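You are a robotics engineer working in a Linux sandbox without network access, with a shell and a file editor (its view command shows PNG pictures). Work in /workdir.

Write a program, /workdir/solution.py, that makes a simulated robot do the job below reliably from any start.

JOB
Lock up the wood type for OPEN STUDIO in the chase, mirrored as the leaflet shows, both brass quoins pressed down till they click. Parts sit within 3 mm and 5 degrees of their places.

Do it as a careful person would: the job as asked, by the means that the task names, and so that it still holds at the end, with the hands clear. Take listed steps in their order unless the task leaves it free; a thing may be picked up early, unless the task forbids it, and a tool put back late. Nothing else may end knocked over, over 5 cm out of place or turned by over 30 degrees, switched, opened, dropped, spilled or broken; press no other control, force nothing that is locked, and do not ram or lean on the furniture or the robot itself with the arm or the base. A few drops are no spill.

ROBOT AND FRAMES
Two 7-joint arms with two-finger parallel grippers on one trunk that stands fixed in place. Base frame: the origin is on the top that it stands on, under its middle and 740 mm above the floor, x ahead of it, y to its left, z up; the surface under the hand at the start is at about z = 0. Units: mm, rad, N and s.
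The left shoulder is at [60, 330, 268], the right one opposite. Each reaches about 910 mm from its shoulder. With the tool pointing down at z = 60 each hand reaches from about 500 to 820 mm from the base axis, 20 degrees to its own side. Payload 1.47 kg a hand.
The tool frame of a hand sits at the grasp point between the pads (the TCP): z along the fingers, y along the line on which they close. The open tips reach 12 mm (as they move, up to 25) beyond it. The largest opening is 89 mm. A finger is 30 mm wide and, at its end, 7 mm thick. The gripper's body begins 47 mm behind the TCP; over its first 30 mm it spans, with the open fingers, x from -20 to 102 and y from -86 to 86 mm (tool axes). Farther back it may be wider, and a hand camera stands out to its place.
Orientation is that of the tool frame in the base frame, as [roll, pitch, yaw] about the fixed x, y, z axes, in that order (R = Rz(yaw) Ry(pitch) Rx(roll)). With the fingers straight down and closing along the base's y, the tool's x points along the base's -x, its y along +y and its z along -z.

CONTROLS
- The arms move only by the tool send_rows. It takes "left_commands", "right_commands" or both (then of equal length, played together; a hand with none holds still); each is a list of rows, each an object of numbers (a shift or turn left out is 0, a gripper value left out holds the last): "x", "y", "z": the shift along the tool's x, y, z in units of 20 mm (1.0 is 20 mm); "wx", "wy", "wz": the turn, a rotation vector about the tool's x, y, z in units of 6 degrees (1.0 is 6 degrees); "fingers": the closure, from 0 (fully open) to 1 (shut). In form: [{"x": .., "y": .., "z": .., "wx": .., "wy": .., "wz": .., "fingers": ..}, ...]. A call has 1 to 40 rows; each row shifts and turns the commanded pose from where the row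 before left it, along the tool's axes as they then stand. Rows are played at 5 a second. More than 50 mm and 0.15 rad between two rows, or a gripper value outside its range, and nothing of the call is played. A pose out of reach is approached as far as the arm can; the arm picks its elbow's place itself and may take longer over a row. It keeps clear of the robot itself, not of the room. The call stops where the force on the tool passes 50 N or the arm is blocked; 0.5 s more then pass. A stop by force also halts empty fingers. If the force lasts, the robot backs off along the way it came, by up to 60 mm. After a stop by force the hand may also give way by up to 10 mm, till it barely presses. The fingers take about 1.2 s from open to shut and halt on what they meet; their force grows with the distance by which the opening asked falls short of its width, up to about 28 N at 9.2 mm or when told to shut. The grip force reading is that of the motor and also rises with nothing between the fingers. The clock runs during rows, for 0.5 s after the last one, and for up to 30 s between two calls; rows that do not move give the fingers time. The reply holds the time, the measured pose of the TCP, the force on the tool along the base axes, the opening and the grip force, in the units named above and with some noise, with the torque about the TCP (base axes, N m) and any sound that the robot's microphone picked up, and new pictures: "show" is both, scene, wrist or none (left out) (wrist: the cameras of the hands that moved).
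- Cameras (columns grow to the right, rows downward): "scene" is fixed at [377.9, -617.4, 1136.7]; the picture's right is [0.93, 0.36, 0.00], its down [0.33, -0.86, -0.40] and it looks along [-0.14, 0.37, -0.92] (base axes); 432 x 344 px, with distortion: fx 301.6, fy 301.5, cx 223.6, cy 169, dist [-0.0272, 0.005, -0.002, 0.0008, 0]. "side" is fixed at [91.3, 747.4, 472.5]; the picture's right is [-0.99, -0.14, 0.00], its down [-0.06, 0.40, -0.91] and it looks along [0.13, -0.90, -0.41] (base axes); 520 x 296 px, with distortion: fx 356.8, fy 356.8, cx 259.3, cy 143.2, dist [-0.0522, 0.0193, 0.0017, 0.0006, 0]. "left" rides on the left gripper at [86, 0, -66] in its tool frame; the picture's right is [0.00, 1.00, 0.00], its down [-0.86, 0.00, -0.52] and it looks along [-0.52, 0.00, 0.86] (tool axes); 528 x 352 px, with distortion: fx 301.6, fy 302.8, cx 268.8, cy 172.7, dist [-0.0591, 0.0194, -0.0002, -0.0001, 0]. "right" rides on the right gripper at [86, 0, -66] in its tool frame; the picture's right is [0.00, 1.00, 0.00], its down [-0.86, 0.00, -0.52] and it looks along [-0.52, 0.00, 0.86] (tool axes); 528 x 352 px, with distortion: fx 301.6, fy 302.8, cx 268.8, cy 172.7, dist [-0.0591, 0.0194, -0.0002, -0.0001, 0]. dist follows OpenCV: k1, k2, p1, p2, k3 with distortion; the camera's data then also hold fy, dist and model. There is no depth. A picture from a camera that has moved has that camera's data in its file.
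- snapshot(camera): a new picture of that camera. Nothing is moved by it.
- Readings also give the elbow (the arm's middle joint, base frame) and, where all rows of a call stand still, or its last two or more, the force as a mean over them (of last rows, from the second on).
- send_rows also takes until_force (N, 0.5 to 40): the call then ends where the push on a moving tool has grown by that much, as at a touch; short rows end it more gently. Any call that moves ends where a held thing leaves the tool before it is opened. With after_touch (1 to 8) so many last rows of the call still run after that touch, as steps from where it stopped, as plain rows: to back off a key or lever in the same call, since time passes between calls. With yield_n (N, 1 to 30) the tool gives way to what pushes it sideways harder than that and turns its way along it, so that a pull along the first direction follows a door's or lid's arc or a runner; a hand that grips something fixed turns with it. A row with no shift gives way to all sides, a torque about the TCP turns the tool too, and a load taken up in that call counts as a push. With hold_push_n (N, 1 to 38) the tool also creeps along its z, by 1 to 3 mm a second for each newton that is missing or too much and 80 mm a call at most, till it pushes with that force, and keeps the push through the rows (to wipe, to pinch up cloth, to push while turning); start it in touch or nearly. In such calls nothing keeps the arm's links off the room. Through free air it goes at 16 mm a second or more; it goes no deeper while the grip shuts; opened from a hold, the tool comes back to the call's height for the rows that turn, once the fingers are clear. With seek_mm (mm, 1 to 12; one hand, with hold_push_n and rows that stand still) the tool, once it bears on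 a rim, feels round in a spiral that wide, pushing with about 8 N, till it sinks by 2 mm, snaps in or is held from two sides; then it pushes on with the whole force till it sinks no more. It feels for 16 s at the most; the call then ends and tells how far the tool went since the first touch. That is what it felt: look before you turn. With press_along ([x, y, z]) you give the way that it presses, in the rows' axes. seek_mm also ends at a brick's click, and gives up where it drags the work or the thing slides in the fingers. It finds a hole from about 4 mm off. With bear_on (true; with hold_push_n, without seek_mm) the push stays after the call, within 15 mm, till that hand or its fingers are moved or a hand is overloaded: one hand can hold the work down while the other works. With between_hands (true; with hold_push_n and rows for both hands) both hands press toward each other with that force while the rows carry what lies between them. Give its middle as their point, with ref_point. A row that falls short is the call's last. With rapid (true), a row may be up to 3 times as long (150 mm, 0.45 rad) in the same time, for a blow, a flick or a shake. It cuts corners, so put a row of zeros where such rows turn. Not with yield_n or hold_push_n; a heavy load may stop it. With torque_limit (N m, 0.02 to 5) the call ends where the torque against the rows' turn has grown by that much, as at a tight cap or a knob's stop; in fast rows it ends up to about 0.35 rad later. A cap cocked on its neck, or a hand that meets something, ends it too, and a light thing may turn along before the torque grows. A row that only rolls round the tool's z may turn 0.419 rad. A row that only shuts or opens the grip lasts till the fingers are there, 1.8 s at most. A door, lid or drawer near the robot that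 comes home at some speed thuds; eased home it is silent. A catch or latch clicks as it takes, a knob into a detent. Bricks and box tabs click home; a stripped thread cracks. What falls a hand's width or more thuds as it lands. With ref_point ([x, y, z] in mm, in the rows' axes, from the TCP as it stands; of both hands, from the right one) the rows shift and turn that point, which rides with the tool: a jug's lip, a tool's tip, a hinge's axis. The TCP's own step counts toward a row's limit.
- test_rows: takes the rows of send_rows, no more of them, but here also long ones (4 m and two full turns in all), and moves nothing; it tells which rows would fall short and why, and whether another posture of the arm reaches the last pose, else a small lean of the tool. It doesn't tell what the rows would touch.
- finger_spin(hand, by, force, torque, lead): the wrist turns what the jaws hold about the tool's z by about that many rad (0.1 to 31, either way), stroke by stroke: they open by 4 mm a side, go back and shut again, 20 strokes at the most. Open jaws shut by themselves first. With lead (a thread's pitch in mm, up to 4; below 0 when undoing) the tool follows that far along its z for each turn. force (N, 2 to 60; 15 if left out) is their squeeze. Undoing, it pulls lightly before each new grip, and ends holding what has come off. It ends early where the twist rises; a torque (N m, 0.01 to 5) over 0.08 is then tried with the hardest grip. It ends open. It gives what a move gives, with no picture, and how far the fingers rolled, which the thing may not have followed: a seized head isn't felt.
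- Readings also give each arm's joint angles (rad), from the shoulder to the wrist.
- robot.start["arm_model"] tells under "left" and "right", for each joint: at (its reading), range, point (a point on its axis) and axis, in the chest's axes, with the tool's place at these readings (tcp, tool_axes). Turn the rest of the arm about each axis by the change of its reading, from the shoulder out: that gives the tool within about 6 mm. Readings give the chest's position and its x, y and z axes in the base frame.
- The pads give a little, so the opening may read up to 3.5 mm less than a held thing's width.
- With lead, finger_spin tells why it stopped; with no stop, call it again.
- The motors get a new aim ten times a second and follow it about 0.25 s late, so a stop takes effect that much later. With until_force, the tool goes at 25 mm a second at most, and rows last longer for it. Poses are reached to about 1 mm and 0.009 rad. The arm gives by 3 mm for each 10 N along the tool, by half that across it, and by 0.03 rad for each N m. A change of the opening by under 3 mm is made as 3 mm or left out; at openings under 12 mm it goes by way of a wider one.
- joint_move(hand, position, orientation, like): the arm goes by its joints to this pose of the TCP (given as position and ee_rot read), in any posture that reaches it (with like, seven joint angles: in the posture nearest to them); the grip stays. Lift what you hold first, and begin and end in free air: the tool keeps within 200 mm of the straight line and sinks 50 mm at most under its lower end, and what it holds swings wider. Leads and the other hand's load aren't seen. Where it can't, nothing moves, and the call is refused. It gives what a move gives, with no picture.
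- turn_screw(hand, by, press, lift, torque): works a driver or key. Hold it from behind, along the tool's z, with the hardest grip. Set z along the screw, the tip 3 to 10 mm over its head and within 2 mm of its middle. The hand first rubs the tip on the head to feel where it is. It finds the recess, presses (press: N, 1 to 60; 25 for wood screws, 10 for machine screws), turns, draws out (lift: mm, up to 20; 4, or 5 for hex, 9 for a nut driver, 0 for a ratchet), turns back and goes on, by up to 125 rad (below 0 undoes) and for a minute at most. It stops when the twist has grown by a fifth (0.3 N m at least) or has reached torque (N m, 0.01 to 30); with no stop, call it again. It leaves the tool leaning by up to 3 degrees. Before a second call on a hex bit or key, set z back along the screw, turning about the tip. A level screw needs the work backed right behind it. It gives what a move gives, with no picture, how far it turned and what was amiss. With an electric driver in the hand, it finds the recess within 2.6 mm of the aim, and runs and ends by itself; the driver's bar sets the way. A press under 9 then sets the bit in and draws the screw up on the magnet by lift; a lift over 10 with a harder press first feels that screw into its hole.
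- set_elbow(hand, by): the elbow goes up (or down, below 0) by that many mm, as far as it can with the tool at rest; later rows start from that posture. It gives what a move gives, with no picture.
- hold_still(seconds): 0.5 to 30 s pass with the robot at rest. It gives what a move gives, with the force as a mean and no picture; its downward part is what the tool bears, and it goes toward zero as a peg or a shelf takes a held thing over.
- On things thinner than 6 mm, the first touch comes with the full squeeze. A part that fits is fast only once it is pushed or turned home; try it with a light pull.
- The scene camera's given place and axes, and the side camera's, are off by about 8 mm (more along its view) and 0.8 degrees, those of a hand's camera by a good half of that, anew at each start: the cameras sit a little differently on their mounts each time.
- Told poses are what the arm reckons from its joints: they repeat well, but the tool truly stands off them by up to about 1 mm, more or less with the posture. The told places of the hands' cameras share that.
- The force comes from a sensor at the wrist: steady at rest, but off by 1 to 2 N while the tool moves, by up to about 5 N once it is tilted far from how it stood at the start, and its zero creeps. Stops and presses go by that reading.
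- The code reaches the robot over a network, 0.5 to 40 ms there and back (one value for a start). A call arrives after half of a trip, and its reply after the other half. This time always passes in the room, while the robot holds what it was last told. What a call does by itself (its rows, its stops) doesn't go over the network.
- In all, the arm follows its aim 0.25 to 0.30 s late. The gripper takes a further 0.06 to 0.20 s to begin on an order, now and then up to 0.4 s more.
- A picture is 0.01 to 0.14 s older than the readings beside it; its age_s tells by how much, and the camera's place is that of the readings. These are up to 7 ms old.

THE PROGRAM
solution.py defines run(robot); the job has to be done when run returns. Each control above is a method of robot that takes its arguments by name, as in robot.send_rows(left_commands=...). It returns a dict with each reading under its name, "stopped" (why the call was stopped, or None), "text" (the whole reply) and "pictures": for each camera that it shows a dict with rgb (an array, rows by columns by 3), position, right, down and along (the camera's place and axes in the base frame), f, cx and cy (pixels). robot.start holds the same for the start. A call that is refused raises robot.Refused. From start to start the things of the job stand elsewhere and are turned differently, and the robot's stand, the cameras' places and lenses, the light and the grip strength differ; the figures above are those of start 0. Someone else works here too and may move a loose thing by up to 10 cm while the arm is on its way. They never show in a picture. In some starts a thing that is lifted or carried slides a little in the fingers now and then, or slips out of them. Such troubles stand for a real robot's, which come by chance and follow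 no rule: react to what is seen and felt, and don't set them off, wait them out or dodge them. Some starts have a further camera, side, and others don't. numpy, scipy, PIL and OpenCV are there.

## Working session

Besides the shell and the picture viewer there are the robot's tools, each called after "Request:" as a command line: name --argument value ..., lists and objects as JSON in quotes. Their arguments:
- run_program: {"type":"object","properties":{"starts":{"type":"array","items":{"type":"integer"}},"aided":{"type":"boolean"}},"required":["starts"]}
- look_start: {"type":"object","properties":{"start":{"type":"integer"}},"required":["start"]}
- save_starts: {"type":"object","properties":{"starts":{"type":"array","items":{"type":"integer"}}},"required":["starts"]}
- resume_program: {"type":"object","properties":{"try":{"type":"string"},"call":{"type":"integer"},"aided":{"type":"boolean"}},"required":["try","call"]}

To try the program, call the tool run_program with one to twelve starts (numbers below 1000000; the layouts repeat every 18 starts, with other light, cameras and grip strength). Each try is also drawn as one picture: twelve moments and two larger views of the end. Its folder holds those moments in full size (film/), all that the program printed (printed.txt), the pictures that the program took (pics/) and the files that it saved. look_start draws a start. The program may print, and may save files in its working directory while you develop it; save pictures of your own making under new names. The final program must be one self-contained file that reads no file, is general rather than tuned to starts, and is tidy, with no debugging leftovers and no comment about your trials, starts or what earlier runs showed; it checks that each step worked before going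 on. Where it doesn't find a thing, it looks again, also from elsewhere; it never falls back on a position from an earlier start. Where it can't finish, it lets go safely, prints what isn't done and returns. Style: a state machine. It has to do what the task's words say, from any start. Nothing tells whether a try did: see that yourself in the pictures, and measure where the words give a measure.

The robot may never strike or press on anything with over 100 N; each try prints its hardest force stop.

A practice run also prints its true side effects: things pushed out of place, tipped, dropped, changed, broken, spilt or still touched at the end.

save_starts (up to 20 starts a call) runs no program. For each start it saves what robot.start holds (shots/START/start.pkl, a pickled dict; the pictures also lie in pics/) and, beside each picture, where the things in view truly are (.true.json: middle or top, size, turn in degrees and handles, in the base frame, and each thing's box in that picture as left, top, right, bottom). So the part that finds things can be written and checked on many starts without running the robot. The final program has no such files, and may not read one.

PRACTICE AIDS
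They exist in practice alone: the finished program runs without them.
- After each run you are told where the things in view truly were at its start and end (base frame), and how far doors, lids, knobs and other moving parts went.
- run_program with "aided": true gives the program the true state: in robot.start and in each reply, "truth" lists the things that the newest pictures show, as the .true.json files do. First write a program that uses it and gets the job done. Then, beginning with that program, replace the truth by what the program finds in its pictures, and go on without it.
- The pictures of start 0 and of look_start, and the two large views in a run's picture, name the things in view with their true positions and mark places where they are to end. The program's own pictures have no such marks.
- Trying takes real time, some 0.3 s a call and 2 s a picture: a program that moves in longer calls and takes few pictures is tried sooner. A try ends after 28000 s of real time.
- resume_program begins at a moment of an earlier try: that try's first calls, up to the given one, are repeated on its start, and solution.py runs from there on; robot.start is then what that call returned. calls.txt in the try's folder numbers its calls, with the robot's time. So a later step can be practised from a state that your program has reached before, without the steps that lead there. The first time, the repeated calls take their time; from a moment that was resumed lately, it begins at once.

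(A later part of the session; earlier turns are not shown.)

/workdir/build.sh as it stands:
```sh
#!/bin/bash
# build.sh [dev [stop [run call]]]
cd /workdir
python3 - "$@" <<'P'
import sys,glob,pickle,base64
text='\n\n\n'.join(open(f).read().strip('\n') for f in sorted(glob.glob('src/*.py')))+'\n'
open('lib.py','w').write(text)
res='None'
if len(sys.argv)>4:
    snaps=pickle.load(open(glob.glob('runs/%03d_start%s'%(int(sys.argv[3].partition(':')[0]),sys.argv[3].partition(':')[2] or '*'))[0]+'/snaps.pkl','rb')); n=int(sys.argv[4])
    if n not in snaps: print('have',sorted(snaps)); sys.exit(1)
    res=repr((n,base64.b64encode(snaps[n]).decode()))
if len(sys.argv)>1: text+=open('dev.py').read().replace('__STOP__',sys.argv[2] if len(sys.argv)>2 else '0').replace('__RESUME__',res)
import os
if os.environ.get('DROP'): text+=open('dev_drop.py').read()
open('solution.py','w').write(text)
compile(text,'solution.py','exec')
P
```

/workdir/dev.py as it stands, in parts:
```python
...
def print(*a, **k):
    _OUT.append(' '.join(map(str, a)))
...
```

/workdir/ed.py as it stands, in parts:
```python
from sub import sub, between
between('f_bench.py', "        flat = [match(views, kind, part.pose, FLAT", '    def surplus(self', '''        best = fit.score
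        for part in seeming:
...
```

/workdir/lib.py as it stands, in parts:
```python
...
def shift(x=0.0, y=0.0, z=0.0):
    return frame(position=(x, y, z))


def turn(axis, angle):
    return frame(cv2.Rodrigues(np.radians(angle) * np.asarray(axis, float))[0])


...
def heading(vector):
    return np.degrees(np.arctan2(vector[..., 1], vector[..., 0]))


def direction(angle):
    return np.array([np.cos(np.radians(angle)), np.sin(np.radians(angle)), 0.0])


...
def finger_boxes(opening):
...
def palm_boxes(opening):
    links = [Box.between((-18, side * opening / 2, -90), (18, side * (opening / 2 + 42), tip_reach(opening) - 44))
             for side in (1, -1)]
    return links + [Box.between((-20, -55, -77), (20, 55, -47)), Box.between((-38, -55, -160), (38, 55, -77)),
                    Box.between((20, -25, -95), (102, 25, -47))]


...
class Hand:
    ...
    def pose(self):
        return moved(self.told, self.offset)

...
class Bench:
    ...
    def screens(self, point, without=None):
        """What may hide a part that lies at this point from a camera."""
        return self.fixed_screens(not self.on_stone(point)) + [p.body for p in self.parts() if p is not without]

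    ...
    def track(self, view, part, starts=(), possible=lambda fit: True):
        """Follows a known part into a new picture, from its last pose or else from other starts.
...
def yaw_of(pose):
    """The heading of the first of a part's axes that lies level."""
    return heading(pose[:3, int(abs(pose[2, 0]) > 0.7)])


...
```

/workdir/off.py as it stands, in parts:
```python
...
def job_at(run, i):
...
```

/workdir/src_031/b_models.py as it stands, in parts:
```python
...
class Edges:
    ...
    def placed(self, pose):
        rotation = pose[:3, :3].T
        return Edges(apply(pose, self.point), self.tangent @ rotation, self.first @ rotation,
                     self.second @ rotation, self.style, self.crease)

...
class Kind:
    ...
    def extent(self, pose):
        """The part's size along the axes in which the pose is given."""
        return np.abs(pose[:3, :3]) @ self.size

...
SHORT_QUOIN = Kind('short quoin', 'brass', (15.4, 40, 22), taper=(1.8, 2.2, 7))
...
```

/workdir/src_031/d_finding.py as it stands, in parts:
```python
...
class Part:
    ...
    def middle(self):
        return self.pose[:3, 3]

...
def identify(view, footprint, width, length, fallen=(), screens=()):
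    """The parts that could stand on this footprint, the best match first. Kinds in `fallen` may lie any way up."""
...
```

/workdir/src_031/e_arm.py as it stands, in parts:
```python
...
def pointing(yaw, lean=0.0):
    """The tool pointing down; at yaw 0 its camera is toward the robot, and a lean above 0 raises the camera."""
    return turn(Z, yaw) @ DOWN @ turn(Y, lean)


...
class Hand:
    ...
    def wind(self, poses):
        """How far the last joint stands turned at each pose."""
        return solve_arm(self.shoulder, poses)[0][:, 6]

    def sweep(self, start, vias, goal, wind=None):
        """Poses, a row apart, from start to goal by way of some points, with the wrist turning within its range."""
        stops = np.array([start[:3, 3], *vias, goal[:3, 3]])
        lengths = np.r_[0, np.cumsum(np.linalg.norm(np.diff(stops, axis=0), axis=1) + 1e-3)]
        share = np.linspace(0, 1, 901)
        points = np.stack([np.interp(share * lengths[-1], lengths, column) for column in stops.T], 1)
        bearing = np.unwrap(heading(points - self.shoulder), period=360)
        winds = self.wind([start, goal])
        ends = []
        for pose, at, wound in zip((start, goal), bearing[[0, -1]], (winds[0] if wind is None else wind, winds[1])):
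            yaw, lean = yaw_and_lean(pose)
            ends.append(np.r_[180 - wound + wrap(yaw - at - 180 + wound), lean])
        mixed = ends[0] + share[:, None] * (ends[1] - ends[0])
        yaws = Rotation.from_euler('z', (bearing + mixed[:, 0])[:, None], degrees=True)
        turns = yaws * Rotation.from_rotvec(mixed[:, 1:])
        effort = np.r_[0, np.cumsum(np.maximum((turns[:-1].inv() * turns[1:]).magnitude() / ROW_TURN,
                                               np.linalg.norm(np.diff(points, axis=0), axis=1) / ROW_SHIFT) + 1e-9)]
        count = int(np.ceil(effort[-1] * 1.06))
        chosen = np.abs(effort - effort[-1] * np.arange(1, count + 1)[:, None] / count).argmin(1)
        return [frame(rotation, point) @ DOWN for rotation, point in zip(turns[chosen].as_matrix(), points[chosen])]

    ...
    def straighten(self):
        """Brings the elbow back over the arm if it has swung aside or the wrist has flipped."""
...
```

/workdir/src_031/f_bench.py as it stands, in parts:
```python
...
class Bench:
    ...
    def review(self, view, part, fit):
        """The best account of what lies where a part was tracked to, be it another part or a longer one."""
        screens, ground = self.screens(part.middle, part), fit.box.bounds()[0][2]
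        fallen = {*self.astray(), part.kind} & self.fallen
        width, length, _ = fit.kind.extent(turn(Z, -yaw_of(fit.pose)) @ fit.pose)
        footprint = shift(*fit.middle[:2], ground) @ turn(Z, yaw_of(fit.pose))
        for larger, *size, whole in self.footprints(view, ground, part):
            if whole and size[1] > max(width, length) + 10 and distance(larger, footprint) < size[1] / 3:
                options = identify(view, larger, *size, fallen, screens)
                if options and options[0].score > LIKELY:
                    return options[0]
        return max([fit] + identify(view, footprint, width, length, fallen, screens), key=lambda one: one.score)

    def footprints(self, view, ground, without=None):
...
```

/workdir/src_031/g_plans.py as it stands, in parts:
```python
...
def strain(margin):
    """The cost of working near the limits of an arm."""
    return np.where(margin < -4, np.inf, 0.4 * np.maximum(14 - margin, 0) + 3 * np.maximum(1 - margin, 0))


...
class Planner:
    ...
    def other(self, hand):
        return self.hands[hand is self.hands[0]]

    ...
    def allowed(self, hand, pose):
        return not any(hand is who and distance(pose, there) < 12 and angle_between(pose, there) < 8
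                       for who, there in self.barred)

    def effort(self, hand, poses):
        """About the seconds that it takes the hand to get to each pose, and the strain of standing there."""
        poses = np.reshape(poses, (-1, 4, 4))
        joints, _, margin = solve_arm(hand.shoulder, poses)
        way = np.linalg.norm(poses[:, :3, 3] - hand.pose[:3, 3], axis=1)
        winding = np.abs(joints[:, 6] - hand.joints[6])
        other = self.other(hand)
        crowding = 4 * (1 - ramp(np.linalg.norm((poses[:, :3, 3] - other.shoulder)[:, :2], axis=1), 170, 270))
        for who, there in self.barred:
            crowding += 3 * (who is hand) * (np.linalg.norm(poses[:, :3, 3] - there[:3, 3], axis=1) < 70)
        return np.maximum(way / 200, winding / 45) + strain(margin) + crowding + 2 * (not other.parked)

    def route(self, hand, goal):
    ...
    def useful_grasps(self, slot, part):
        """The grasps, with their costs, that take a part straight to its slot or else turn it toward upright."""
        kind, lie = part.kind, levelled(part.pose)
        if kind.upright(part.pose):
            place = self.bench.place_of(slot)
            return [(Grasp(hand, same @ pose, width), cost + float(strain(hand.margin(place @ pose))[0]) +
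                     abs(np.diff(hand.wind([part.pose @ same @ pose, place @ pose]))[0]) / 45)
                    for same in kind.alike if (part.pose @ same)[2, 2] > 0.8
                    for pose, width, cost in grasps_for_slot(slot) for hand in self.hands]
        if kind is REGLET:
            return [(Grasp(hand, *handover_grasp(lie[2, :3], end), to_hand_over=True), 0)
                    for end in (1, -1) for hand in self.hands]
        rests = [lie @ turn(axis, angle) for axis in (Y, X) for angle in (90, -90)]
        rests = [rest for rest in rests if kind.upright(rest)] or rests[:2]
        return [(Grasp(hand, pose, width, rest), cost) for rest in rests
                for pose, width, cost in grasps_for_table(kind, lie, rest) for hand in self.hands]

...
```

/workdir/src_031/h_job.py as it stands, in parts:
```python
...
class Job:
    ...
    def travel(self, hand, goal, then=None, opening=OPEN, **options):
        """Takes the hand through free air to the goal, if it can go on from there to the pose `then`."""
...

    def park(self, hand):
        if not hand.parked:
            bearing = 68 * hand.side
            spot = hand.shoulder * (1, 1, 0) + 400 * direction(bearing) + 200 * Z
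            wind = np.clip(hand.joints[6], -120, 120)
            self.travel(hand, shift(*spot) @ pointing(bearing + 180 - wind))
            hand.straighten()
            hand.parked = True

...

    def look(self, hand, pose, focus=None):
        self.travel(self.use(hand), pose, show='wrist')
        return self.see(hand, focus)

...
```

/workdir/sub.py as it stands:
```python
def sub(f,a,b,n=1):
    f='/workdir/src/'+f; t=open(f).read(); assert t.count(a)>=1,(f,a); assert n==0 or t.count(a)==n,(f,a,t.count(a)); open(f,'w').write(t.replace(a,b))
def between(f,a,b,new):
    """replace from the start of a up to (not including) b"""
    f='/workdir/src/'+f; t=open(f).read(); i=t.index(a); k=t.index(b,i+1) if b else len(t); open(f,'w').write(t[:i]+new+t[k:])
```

View /workdir/v/show.png

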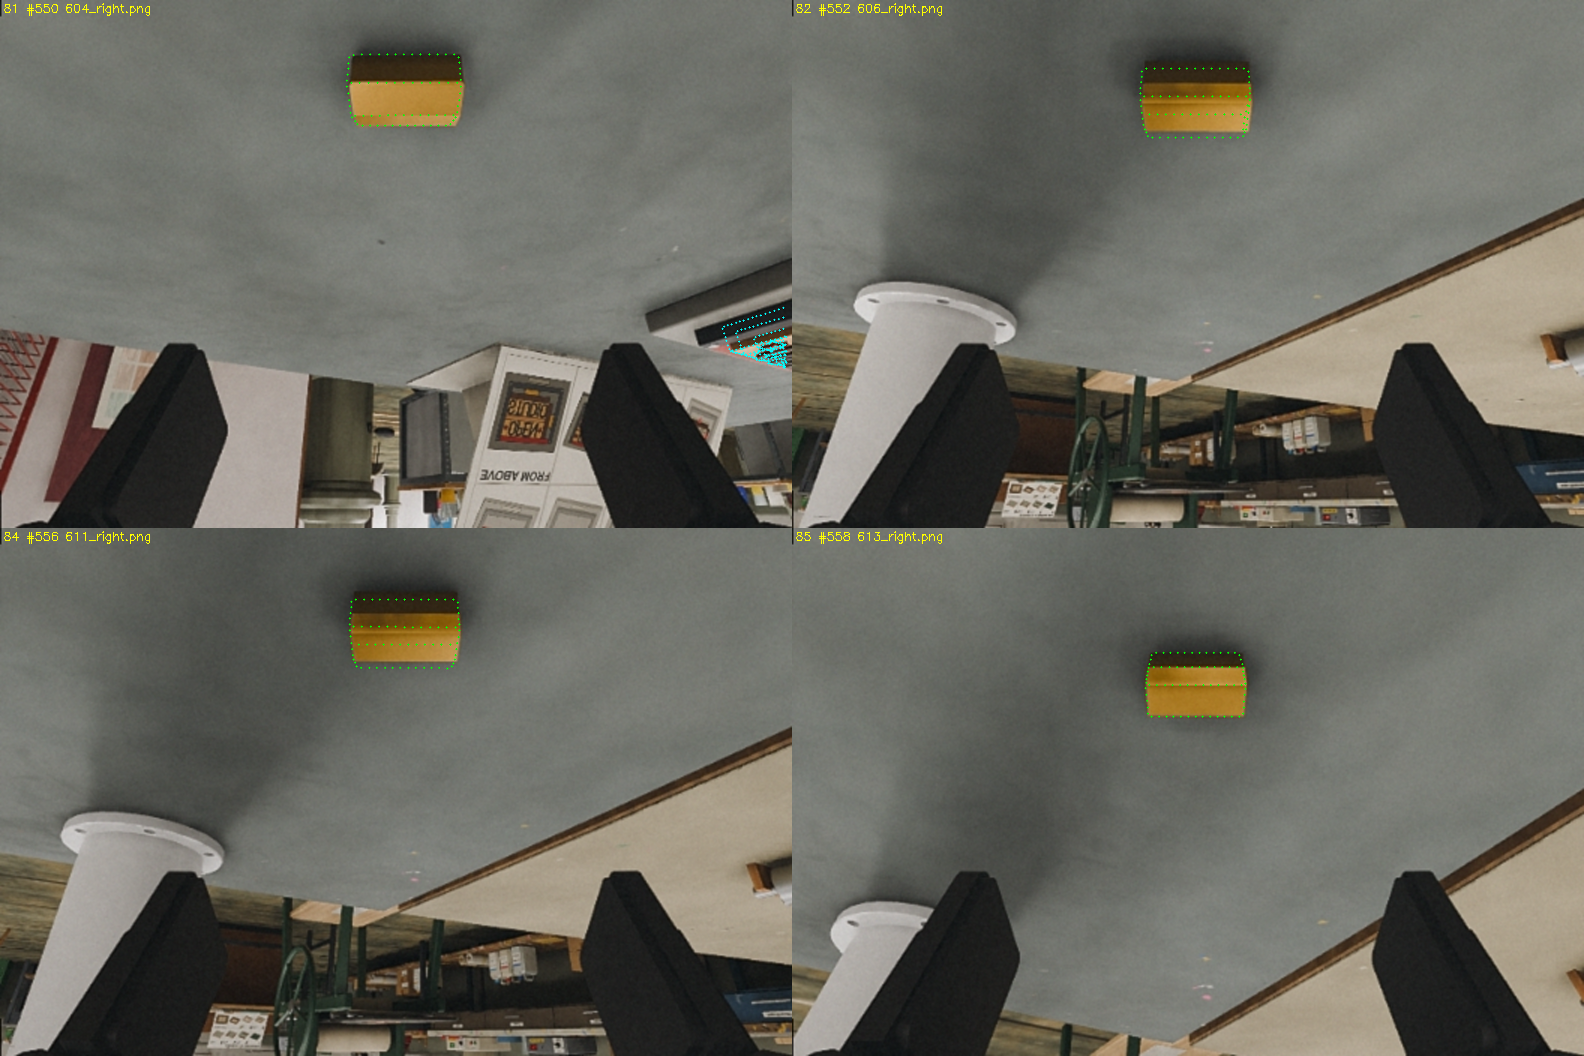

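```bash
cd /workdir && cat > t52.py <<'E'
from off import *
for run,ns in (('32:63',(550,552,554,556,558,570,572,574)),):
    for n in ns:
        j,e,v=job_at(run,f'n{n}'); b=j.bench
        v.screens=[x.placed(e['tool']) for x in finger_boxes(e['width'])+palm_boxes(e['width'])[:2]]
        p=next(p for p in b.loose if p.kind is SHORT_QUOIN)
        fit=b.track(v,p,[shift(x,y)@p.pose for x,y in itertools.product((-4,0,4),repeat=2) if x or y])
        width,length,_=fit.kind.extent(turn(Z,-yaw_of(fit.pose))@fit.pose)
        fp=shift(*fit.middle[:2],0)@turn(Z,yaw_of(fit.pose))
        o=identify(v,fp,width,length,{p.kind}&b.fallen,b.screens(p.middle,p))
        print(n,'tracked',fit.pose[2,:3].round(),round(fit.score,3),'|',[(x.kind.name[:7],x.pose[2,:3].round().tolist(),round(x.score,3)) for x in o[:3]])
E
OMP_NUM_THREADS=1 python3 t52.py; sed -n '/^def identify/,/^def [a-z_]*(/p' src/d_finding.py; grep -n "SHEET_PLANE =\|SHEET_WIDTH, \|SHEET_LENGTH =" src/b_models.py; grep -B3 "the arm would meet the other arm" runs/032_*/out.txt | cut -c1-200 | sed 's/runs.032_//; s/out.txt//' | head -24
```

```text
550 tracked [-1. -0. -0.] 0.883 | [('short q', [-0.0, 0.0, -1.0], np.float64(0.895)), ('short q', [-1.0, -0.0, -0.0], np.float64(0.886)), ('short q', [-1.0, 0.0, -0.0], np.float64(0.751))]
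552 tracked [ 0.  0. -1.] 0.779 | [('short q', [-1.0, 0.0, -0.0], np.float64(0.865)), ('short q', [0.0, -0.0, -1.0], np.float64(0.778)), ('short q', [-1.0, -0.0, 0.0], np.float64(0.747))]
554 tracked [-1.  0. -0.] 0.883 | [('short q', [-0.0, 0.0, -1.0], np.float64(0.895)), ('short q', [-1.0, 0.0, -0.0], np.float64(0.879)), ('short q', [-1.0, 0.0, -0.0], np.float64(0.757))]
556 tracked [ 0. -0. -1.] 0.785 | [('short q', [-1.0, -0.0, -0.0], np.float64(0.871)), ('short q', [-0.0, 0.0, -1.0], np.float64(0.785)), ('short q', [-1.0, 0.0, -0.0], np.float64(0.75))]
558 tracked [-1. -0. -0.] 0.914 | [('short q', [-1.0, -0.0, -0.0], np.float64(0.913)), ('short q', [-1.0, -0.0, -0.0], np.float64(0.781)), ('short q', [-0.0, -0.0, 1.0], np.float64(0.696))]
570 tracked [-1. -0. -0.] 0.888 | [('short q', [-0.0, -0.0, -1.0], np.float64(0.907)), ('short q', [-1.0, -0.0, -0.0], np.float64(0.888)), ('short q', [-1.0, 0.0, -0.0], np.float64(0.742))]
572 tracked [ 0.  0. -1.] 0.797 | [('short q', [-1.0, 0.0, -0.0], np.float64(0.871)), ('short q', [0.0, -0.0, -1.0], np.float64(0.799)), ('short q', [-1.0, -0.0, 0.0], np.float64(0.758))]
574 tracked [-1.  0. -0.] 0.907 | [('short q', [-1.0, -0.0, -0.0], np.float64(0.907)), ('short q', [-1.0, 0.0, -0.0], np.float64(0.767)), ('short q', [-0.0, -0.0, 1.0], np.float64(0.671))]
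def identify(view, footprint, width, length, fallen=(), screens=()):
    """The parts that could stand on this footprint, the best match first. Kinds in `fallen` may lie any way up."""
    reach = max(2.5, 4 / view.grain(footprint[:3, 3]))
    options = []
    for kind in KINDS:
        rests = kind.rests if kind in fallen else kind.rests[:1 if kind.glyph else 2]
        lies = [turn(Z, yaw) @ rest for rest in rests for yaw in (0, 90, 180, 270)]
        lies = [lie for lie in lies if (np.abs(kind.extent(lie)[:2] - (width, length)) < (10, 12)).all()]
        poses = [footprint @ shift(z=kind.extent(lie)[2] / 2) @ lie for lie in unlike_poses(kind, lies)]
        options += [match([view], kind, pose, FLAT, (reach, 2, 1.2), screens) for pose in poses]
    return sorted(options, key=lambda part: -part.score)


def strangeness(view, kind, parts):
200:SHEET_WIDTH, SHEET_LENGTH = 420.0, 297.0
201:SHEET_PLANE = shift(z=5) @ turn(Y, -59.7)
start56/-  forme star(-0.0,-0.0,0.0|0.77) O(-0.6,-0.0,0.4|0.85) off [-0.3 -0.1  0. ]
start56/-#91 t=183 APPROACH P [left]
start56/-    #94 joint_move left t=190.6 at [209.4, 699.9, 199.9] F [0.0, 0.7, 0.0] w 88.7   [-65. -12.  -3. 134.  -1.  57. -45.]
start56/:    #95 test: right hand would fall short: row 26 (row 26: the arm would meet the other arm; short by 42.0 mm and 0.035 rad; no clear posture reaches the last pose from here; 
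--
start56/-#514 t=992 INSPECT short quoin [left]
start56/-  forme star(0.0,0.0,0.1|0.85) O(0.0,0.0,0.2|0.88) P(0.0,0.0,0.1|0.86) E(0.0,0.0,0.3|0.87) N(0.0,0.0,0.1|0.82) star(0.0,0.0,0.4|0.76) reglet(-1.3,0.0,0.1|0.77) S(0.0,0.0,0.6|0
start56/-#516 t=994 APPROACH short quoin [left]
start56/:    #517 test: left hand would fall short: row 36, 37, 38 (row 36: the arm would meet the other arm; short by 7.0 mm and 0.0 rad; another posture of the arm reaches the last p
--
start57/-    #335 send_rows left t=692.2 at [372.5, -165.2, 52.8] F [-2.0, 0.6, 1.0] w 88.8 stopped in row 17 (left hand): TOUCH  
start57/-  forme T(-0.2,-0.0,0.0|0.85) U(-0.2,0.0,0.1|0.85) D(-0.3,-0.0,0.0|0.86) off [0.6 0.2 0. ]
start57/-#337 t=696 APPROACH I [left]
start57/:    #338 test: left hand would fall short: row 13, 14, 15, 16 (row 13: the arm would meet the other arm; short by 16.0 mm and 0.122 rad; no clear posture reaches the last pose
--
start63/-    #273 send_rows left t=522.4 at [373.0, -21.0, 51.2] F [-1.3, -0.4, -1.0] w 88.8 stopped in row 16 (left hand): TOUCH  
start63/-  forme reglet(0.0,0.0,0.3|0.74) S(-0.1,0.0,0.5|0.84) T(-0.2,-0.0,0.1|0.88) off [-0.5 -0.1  0. ]
start63/-#275 t=526 APPROACH U [left]
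start63/:    #276 test: left hand would fall short: row 17, 18 (row 17: the arm would meet the other arm; short by 5.0 mm and 0.035 rad; another posture of the arm reaches the last pos
--
start64/-    #382 send_rows right t=710.7 at [325.8, 65.9, 59.6] F [-0.6, -0.1, 0.7] w 0.0 stopped in row 15 (right hand): TOUCH  
start64/-  forme U(-0.3,-0.0,0.1|0.86) D(-0.1,0.0,0.1|0.87) I(-0.4,0.0,0.6|0.84) off [0.1 0.7 0. ]
start64/-#384 t=714 APPROACH O [right]
start64/:    #385 test: right hand would fall short: row 6 (row 6: the arm would meet the other arm; short by 16.0 mm and 0.052 rad; another posture of the arm reaches the last pose)
```

```bash
cd /workdir && python3 - <<'E'
from sub import *
sub('f_bench.py','''        return max([fit] + identify(view, footprint, width, length, fallen, screens), key=lambda one: one.score)
''','''        # From some directions a plain part looks much the same on either of two sides, so a close look counts on.
        trust = 0.04 * (part.grain <= 1.0 and not part.kind.glyph)
        options = [fit] + identify(view, footprint, width, length, fallen, screens)
        return max(options, key=lambda one: one.score + trust * (one is fit))
''')
sub('g_plans.py','''    def effort(self, hand, poses):
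''','''    def wariness(self, hand, points):
        """The cost of going near the places where the hand has failed."""
        return 3 * sum(np.linalg.norm(points - there[:3, 3], axis=-1) < 70 for who, there in self.barred if who is hand)

    def effort(self, hand, poses):
''')
sub('g_plans.py','''        for who, there in self.barred:
            crowding += 3 * (who is hand) * (np.linalg.norm(poses[:, :3, 3] - there[:3, 3], axis=1) < 70)
        return np.maximum(way / 200, winding / 45) + strain(margin) + crowding + 2 * (not other.parked)
''','''        return np.maximum(way / 200, winding / 45) + strain(margin) + crowding + 2 * (not other.parked) + \\
            self.wariness(hand, poses[:, :3, 3])
''')
sub('g_plans.py','''                     abs(np.diff(hand.wind([part.pose @ same @ pose, place @ pose]))[0]) / 45)
''','''                     abs(np.diff(hand.wind([part.pose @ same @ pose, place @ pose]))[0]) / 45 +
                     self.wariness(hand, place[:3, 3]))
''')
between('h_job.py','    def park(self, hand):','    def look(self, hand, pose, focus=None):','''    def unwind(self, hand):
        """Straightens an arm that has wound itself far round at the shoulder, with its empty hand high over all."""
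        if abs(hand.joints[2]) > 100 and hand.load is None and self.planner.other(hand).parked:
            goal = hand.easy_pose(np.clip(heading(hand.pose[:3, 3] - hand.shoulder), -45, 45), 340)
            if self.planner.allowed(hand, goal):
                self.travel(hand, goal)
                hand.straighten()

    def park(self, hand):
        if not hand.parked:
            self.unwind(hand)
            self.travel(hand, hand.easy_pose(68 * hand.side, 200))
            hand.straighten()
            hand.parked = True

    def use(self, hand):
        """Makes this hand the one at work, with the other out of its way."""
        self.park(self.planner.other(hand))
        self.hand = hand
        self.unwind(hand)
        return hand

''')
sub('e_arm.py','''    def sweep(self, start, vias, goal, wind=None):
''','''    def easy_pose(self, bearing, height):
        """A pose in the middle of the arm's reach, with the tool pointing down and the wrist turned about as it is."""
        spot = self.shoulder * (1, 1, 0) + 400 * direction(bearing) + height * Z
        return shift(*spot) @ pointing(bearing + 180 - np.clip(self.joints[6], -120, 120))

    def sweep(self, start, vias, goal, wind=None):
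''')
E
./build.sh dev 0 32:67 496 && python3 lint.py; grep -h " q \[" runs/03[12]_*/out.txt | sed 's/.* q \[//; s/\].*//' | awk '{a=$3<0?-$3:$3; n++; if(a>100)k++; if(a>75)m++} END{print n,k,m}'; sed -n 494,498p runs/032_start67/calls.txt | cut -c1-150
```

```text
unused global run
undefined []
469 40 44
494 967.3 s send_rows
495 968.5 s send_rows
496 970.3 s send_rows
497 972.0 s set_elbow
498 972.0 s test_rows
```

Request:
resume_program --try "032_start67" --call 496

```text
start 67: the program ran to its end; ended at 1020 s after 25 calls; force stops 0; side effects: none; picture: runs/033_start67/film.png
truly, at the start (base frame, mm): star block middle [501.0, 123.0, 12.0], turned -180.0 degrees; letter o block middle [240.0, -309.0, 12.0], turned 117.0 degrees; letter p block middle [325.0, 371.0, 12.0], turned 158.0 degrees; letter e block middle [106.0, 95.0, 12.0], turned -89.0 degrees; letter n block middle [447.0, 376.0, 12.0], turned 120.0 degrees; star block middle [97.0, 3.0, 12.0], turned -157.0 degrees; letter s block middle [502.0, -166.0, 12.0], turned 144.0 degrees; letter t block middle [447.0, 313.0, 12.0], turned 69.0 degrees; letter u block middle [486.0, -18.0, 12.0], turned 50.0 degrees; letter d block middle [143.0, 505.0, 12.0], turned 172.0 degrees; letter i block middle [412.0, -220.0, 12.0], turned 128.0 degrees; letter o block middle [286.0, 508.0, 12.0], turned -68.0 degrees; thin reglet middle [462.0, 590.0, 6.0], turned -109.0 degrees; long spacing bar middle [377.0, -89.0, 9.0], turned -116.0 degrees; short spacing bar middle [486.0, 453.0, 9.0], turned -171.0 degrees; short quoin middle [133.0, -191.0, 8.0], turned -17.0 degrees
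truly, at the end (base frame, mm): star block middle [369.0, 44.0, 32.0], turned -90.0 degrees; letter o block middle [306.0, 176.0, 32.0], turned 90.0 degrees; letter p block middle [369.0, 99.0, 32.0], turned -90.0 degrees; letter e block middle [369.0, 125.0, 32.0], turned -90.0 degrees; letter n block middle [369.0, 153.0, 32.0], turned 90.0 degrees; star block middle [369.0, 180.0, 32.0], turned 90.0 degrees; letter s block middle [307.0, 48.0, 32.0], turned -90.0 degrees; letter t block middle [307.0, 75.0, 32.0], turned -90.0 degrees; letter u block middle [307.0, 103.0, 32.0], turned -90.0 degrees; letter d block middle [307.0, 133.0, 32.0], turned -90.0 degrees; letter i block middle [306.0, 154.0, 32.0], turned 90.0 degrees; letter o block middle [369.0, 70.0, 32.0], turned -90.0 degrees; thin reglet middle [338.0, 112.0, 29.0], turned 90.0 degrees; long spacing bar middle [273.0, 112.0, 29.0], turned -90.0 degrees; short spacing bar middle [337.0, 200.0, 29.0], turned -180.0 degrees; short quoin middle [338.0, 218.0, 31.0], turned -90.0 degrees
END calls 521 pics 3 clock 1020 wall 33 cpu 2 troubles 0
```

```bash
cd /workdir && cut -c1-190 runs/033_start67/out.txt | head -20; ./build.sh dev 0 32:63 548
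```

```text
#496 t=0 APPROACH short quoin [right]
    #497 set_elbow right t=972.0 at [454.9, -86.4, 82.7] F [0.3, -0.9, -1.8] w 54.3   [ 174.  -36. -162.  107.   40.   78. -142.]
    #500 joint_move right t=977.5 at [400.4, -120.5, 340.0] F [-0.3, 0.4, -0.7] w 88.9   [  31.  -15.    0.  114.    0.   81. -109.]
  short quoin at [441.1 -69.3  11. ] up [-0. -0.  1.] score 0.93 right w15.4 o31.4 lean 0 rest False q [ 27.   5.   8. 127.  -1.  48.  -5.] -> PICK
#502 t=981 PICK short quoin [right]
#506 t=988 INSERT short quoin [right]
  in hand short quoin moved [-0.   0.1 -0. ] turned [-0.   0.5  0. ] score 0.83 w 16.1
#512 t=999 PRESS short quoin [right]
    #515 send_rows right t=1009.2 at [339.1, 218.7, 66.6] F [-7.1, -15.5, 29.2] w 0.0  {'heard': 'snap'} 
  forme short bar(0.0,-1.6,0.1|0.70) long quoin(0.0,0.0,0.0|0.80) short quoin(0.0,0.0,0.0|0.80) off [-0.3  0.3  0. ]
#516 t=1011 INSPECT short quoin [right]
  forme star(0.0,0.0,0.0|0.81) O(0.0,0.0,0.4|0.83) P(-0.1,-0.0,0.2|0.80) E(0.0,0.0,0.0|0.83) N(-0.0,0.0,0.1|0.81) star(-0.1,0.0,0.0|0.76) reglet(-0.2,0.0,0.2|0.87) S(0.0,0.0,0.1|0.87) T(0.0,
#518 t=1013 FINISH short quoin [right]
    #521 joint_move right t=1020.4 at [206.1, -701.2, 200.8] F [-0.6, 0.5, -0.7] w 88.9   [-67. -12.  -1. 134.  -1.  57.  63.]
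```

Request:
resume_program --try "032_start63" --call 548

```text
start 63: the program ran to its end; ended at 1084 s after 34 calls; force stops 0; side effects: none; picture: runs/034_start63/film.png
truly, at the start (base frame, mm): star block middle [277.0, 295.0, 12.0], turned -150.0 degrees; letter o block middle [179.0, -446.0, 12.0], turned 108.0 degrees; letter p block middle [163.0, 47.0, 12.0], turned 51.0 degrees; letter e block middle [379.0, -421.0, 12.0], turned 76.0 degrees; letter n block middle [140.0, 229.0, 12.0], turned 26.0 degrees; star block middle [162.0, -83.0, 12.0], turned 179.0 degrees; letter s block middle [378.0, -188.0, 12.0], turned 121.0 degrees; letter t block middle [293.0, 218.0, 12.0], turned 30.0 degrees; letter u block middle [230.0, -283.0, 12.0], turned -136.0 degrees; letter d block middle [538.0, 81.0, 12.0], turned 83.0 degrees; letter i block middle [277.0, -390.0, 12.0], turned 141.0 degrees; letter o block middle [161.0, 114.0, 12.0], turned -64.0 degrees; thin reglet middle [494.0, 179.0, 6.0], turned 174.0 degrees; long spacing bar middle [450.0, -284.0, 9.0], turned 37.0 degrees; short spacing bar middle [502.0, 324.0, 9.0], turned -169.0 degrees; short quoin middle [286.0, -488.0, 8.0], turned 4.0 degrees
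truly, at the end (base frame, mm): star block middle [419.0, 80.0, 32.0], turned -90.0 degrees; letter o block middle [357.0, 76.0, 32.0], turned -90.0 degrees; letter p block middle [419.0, -1.0, 32.0], turned -90.0 degrees; letter e block middle [419.0, 25.0, 32.0], turned -90.0 degrees; letter n block middle [419.0, 53.0, 32.0], turned 90.0 degrees; star block middle [419.0, -56.0, 32.0], turned -90.0 degrees; letter s block middle [357.0, -52.0, 32.0], turned 90.0 degrees; letter t block middle [357.0, -25.0, 32.0], turned -90.0 degrees; letter u block middle [357.0, 3.0, 32.0], turned -90.0 degrees; letter d block middle [357.0, 33.0, 32.0], turned -90.0 degrees; letter i block middle [357.0, 54.0, 32.0], turned -90.0 degrees; letter o block middle [419.0, -30.0, 32.0], turned -90.0 degrees; thin reglet middle [388.0, 12.0, 29.0], turned -90.0 degrees; long spacing bar middle [323.0, 13.0, 29.0], turned 90.0 degrees; short spacing bar middle [388.0, 100.0, 29.0], turned -180.0 degrees; short quoin middle [388.0, 118.0, 31.0], turned 90.0 degrees
END calls 582 pics 5 clock 1084 wall 51 cpu 4 troubles 0
```

```bash
cd /workdir && cat build.sh && wc -l src/*.py && python lint.py; ./build.sh dev 0; wc -l solution.py
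```

```text
#!/bin/bash
# build.sh [dev [stop [run call]]]
cd /workdir
python3 - "$@" <<'P'
import sys,glob,pickle,base64
text='\n\n\n'.join(open(f).read().strip('\n') for f in sorted(glob.glob('src/*.py')))+'\n'
open('lib.py','w').write(text)
res='None'
if len(sys.argv)>4:
    snaps=pickle.load(open(glob.glob('runs/%03d_start%s'%(int(sys.argv[3].partition(':')[0]),sys.argv[3].partition(':')[2] or '*'))[0]+'/snaps.pkl','rb')); n=int(sys.argv[4])
    if n not in snaps: print('have',sorted(snaps)); sys.exit(1)
    res=repr((n,base64.b64encode(snaps[n]).decode()))
if len(sys.argv)>1: text+=open('dev.py').read().replace('__STOP__',sys.argv[2] if len(sys.argv)>2 else '0').replace('__RESUME__',res)
import os
if os.environ.get('DROP'): text+=open('dev_drop.py').read()
open('solution.py','w').write(text)
compile(text,'solution.py','exec')
P
   154 src/a_geometry.py
   207 src/b_models.py
   166 src/c_vision.py
   362 src/d_finding.py
   251 src/e_arm.py
   324 src/f_bench.py
   409 src/g_plans.py
   604 src/h_job.py
  2477 total
unused global run
undefined []
2599 solution.py
```

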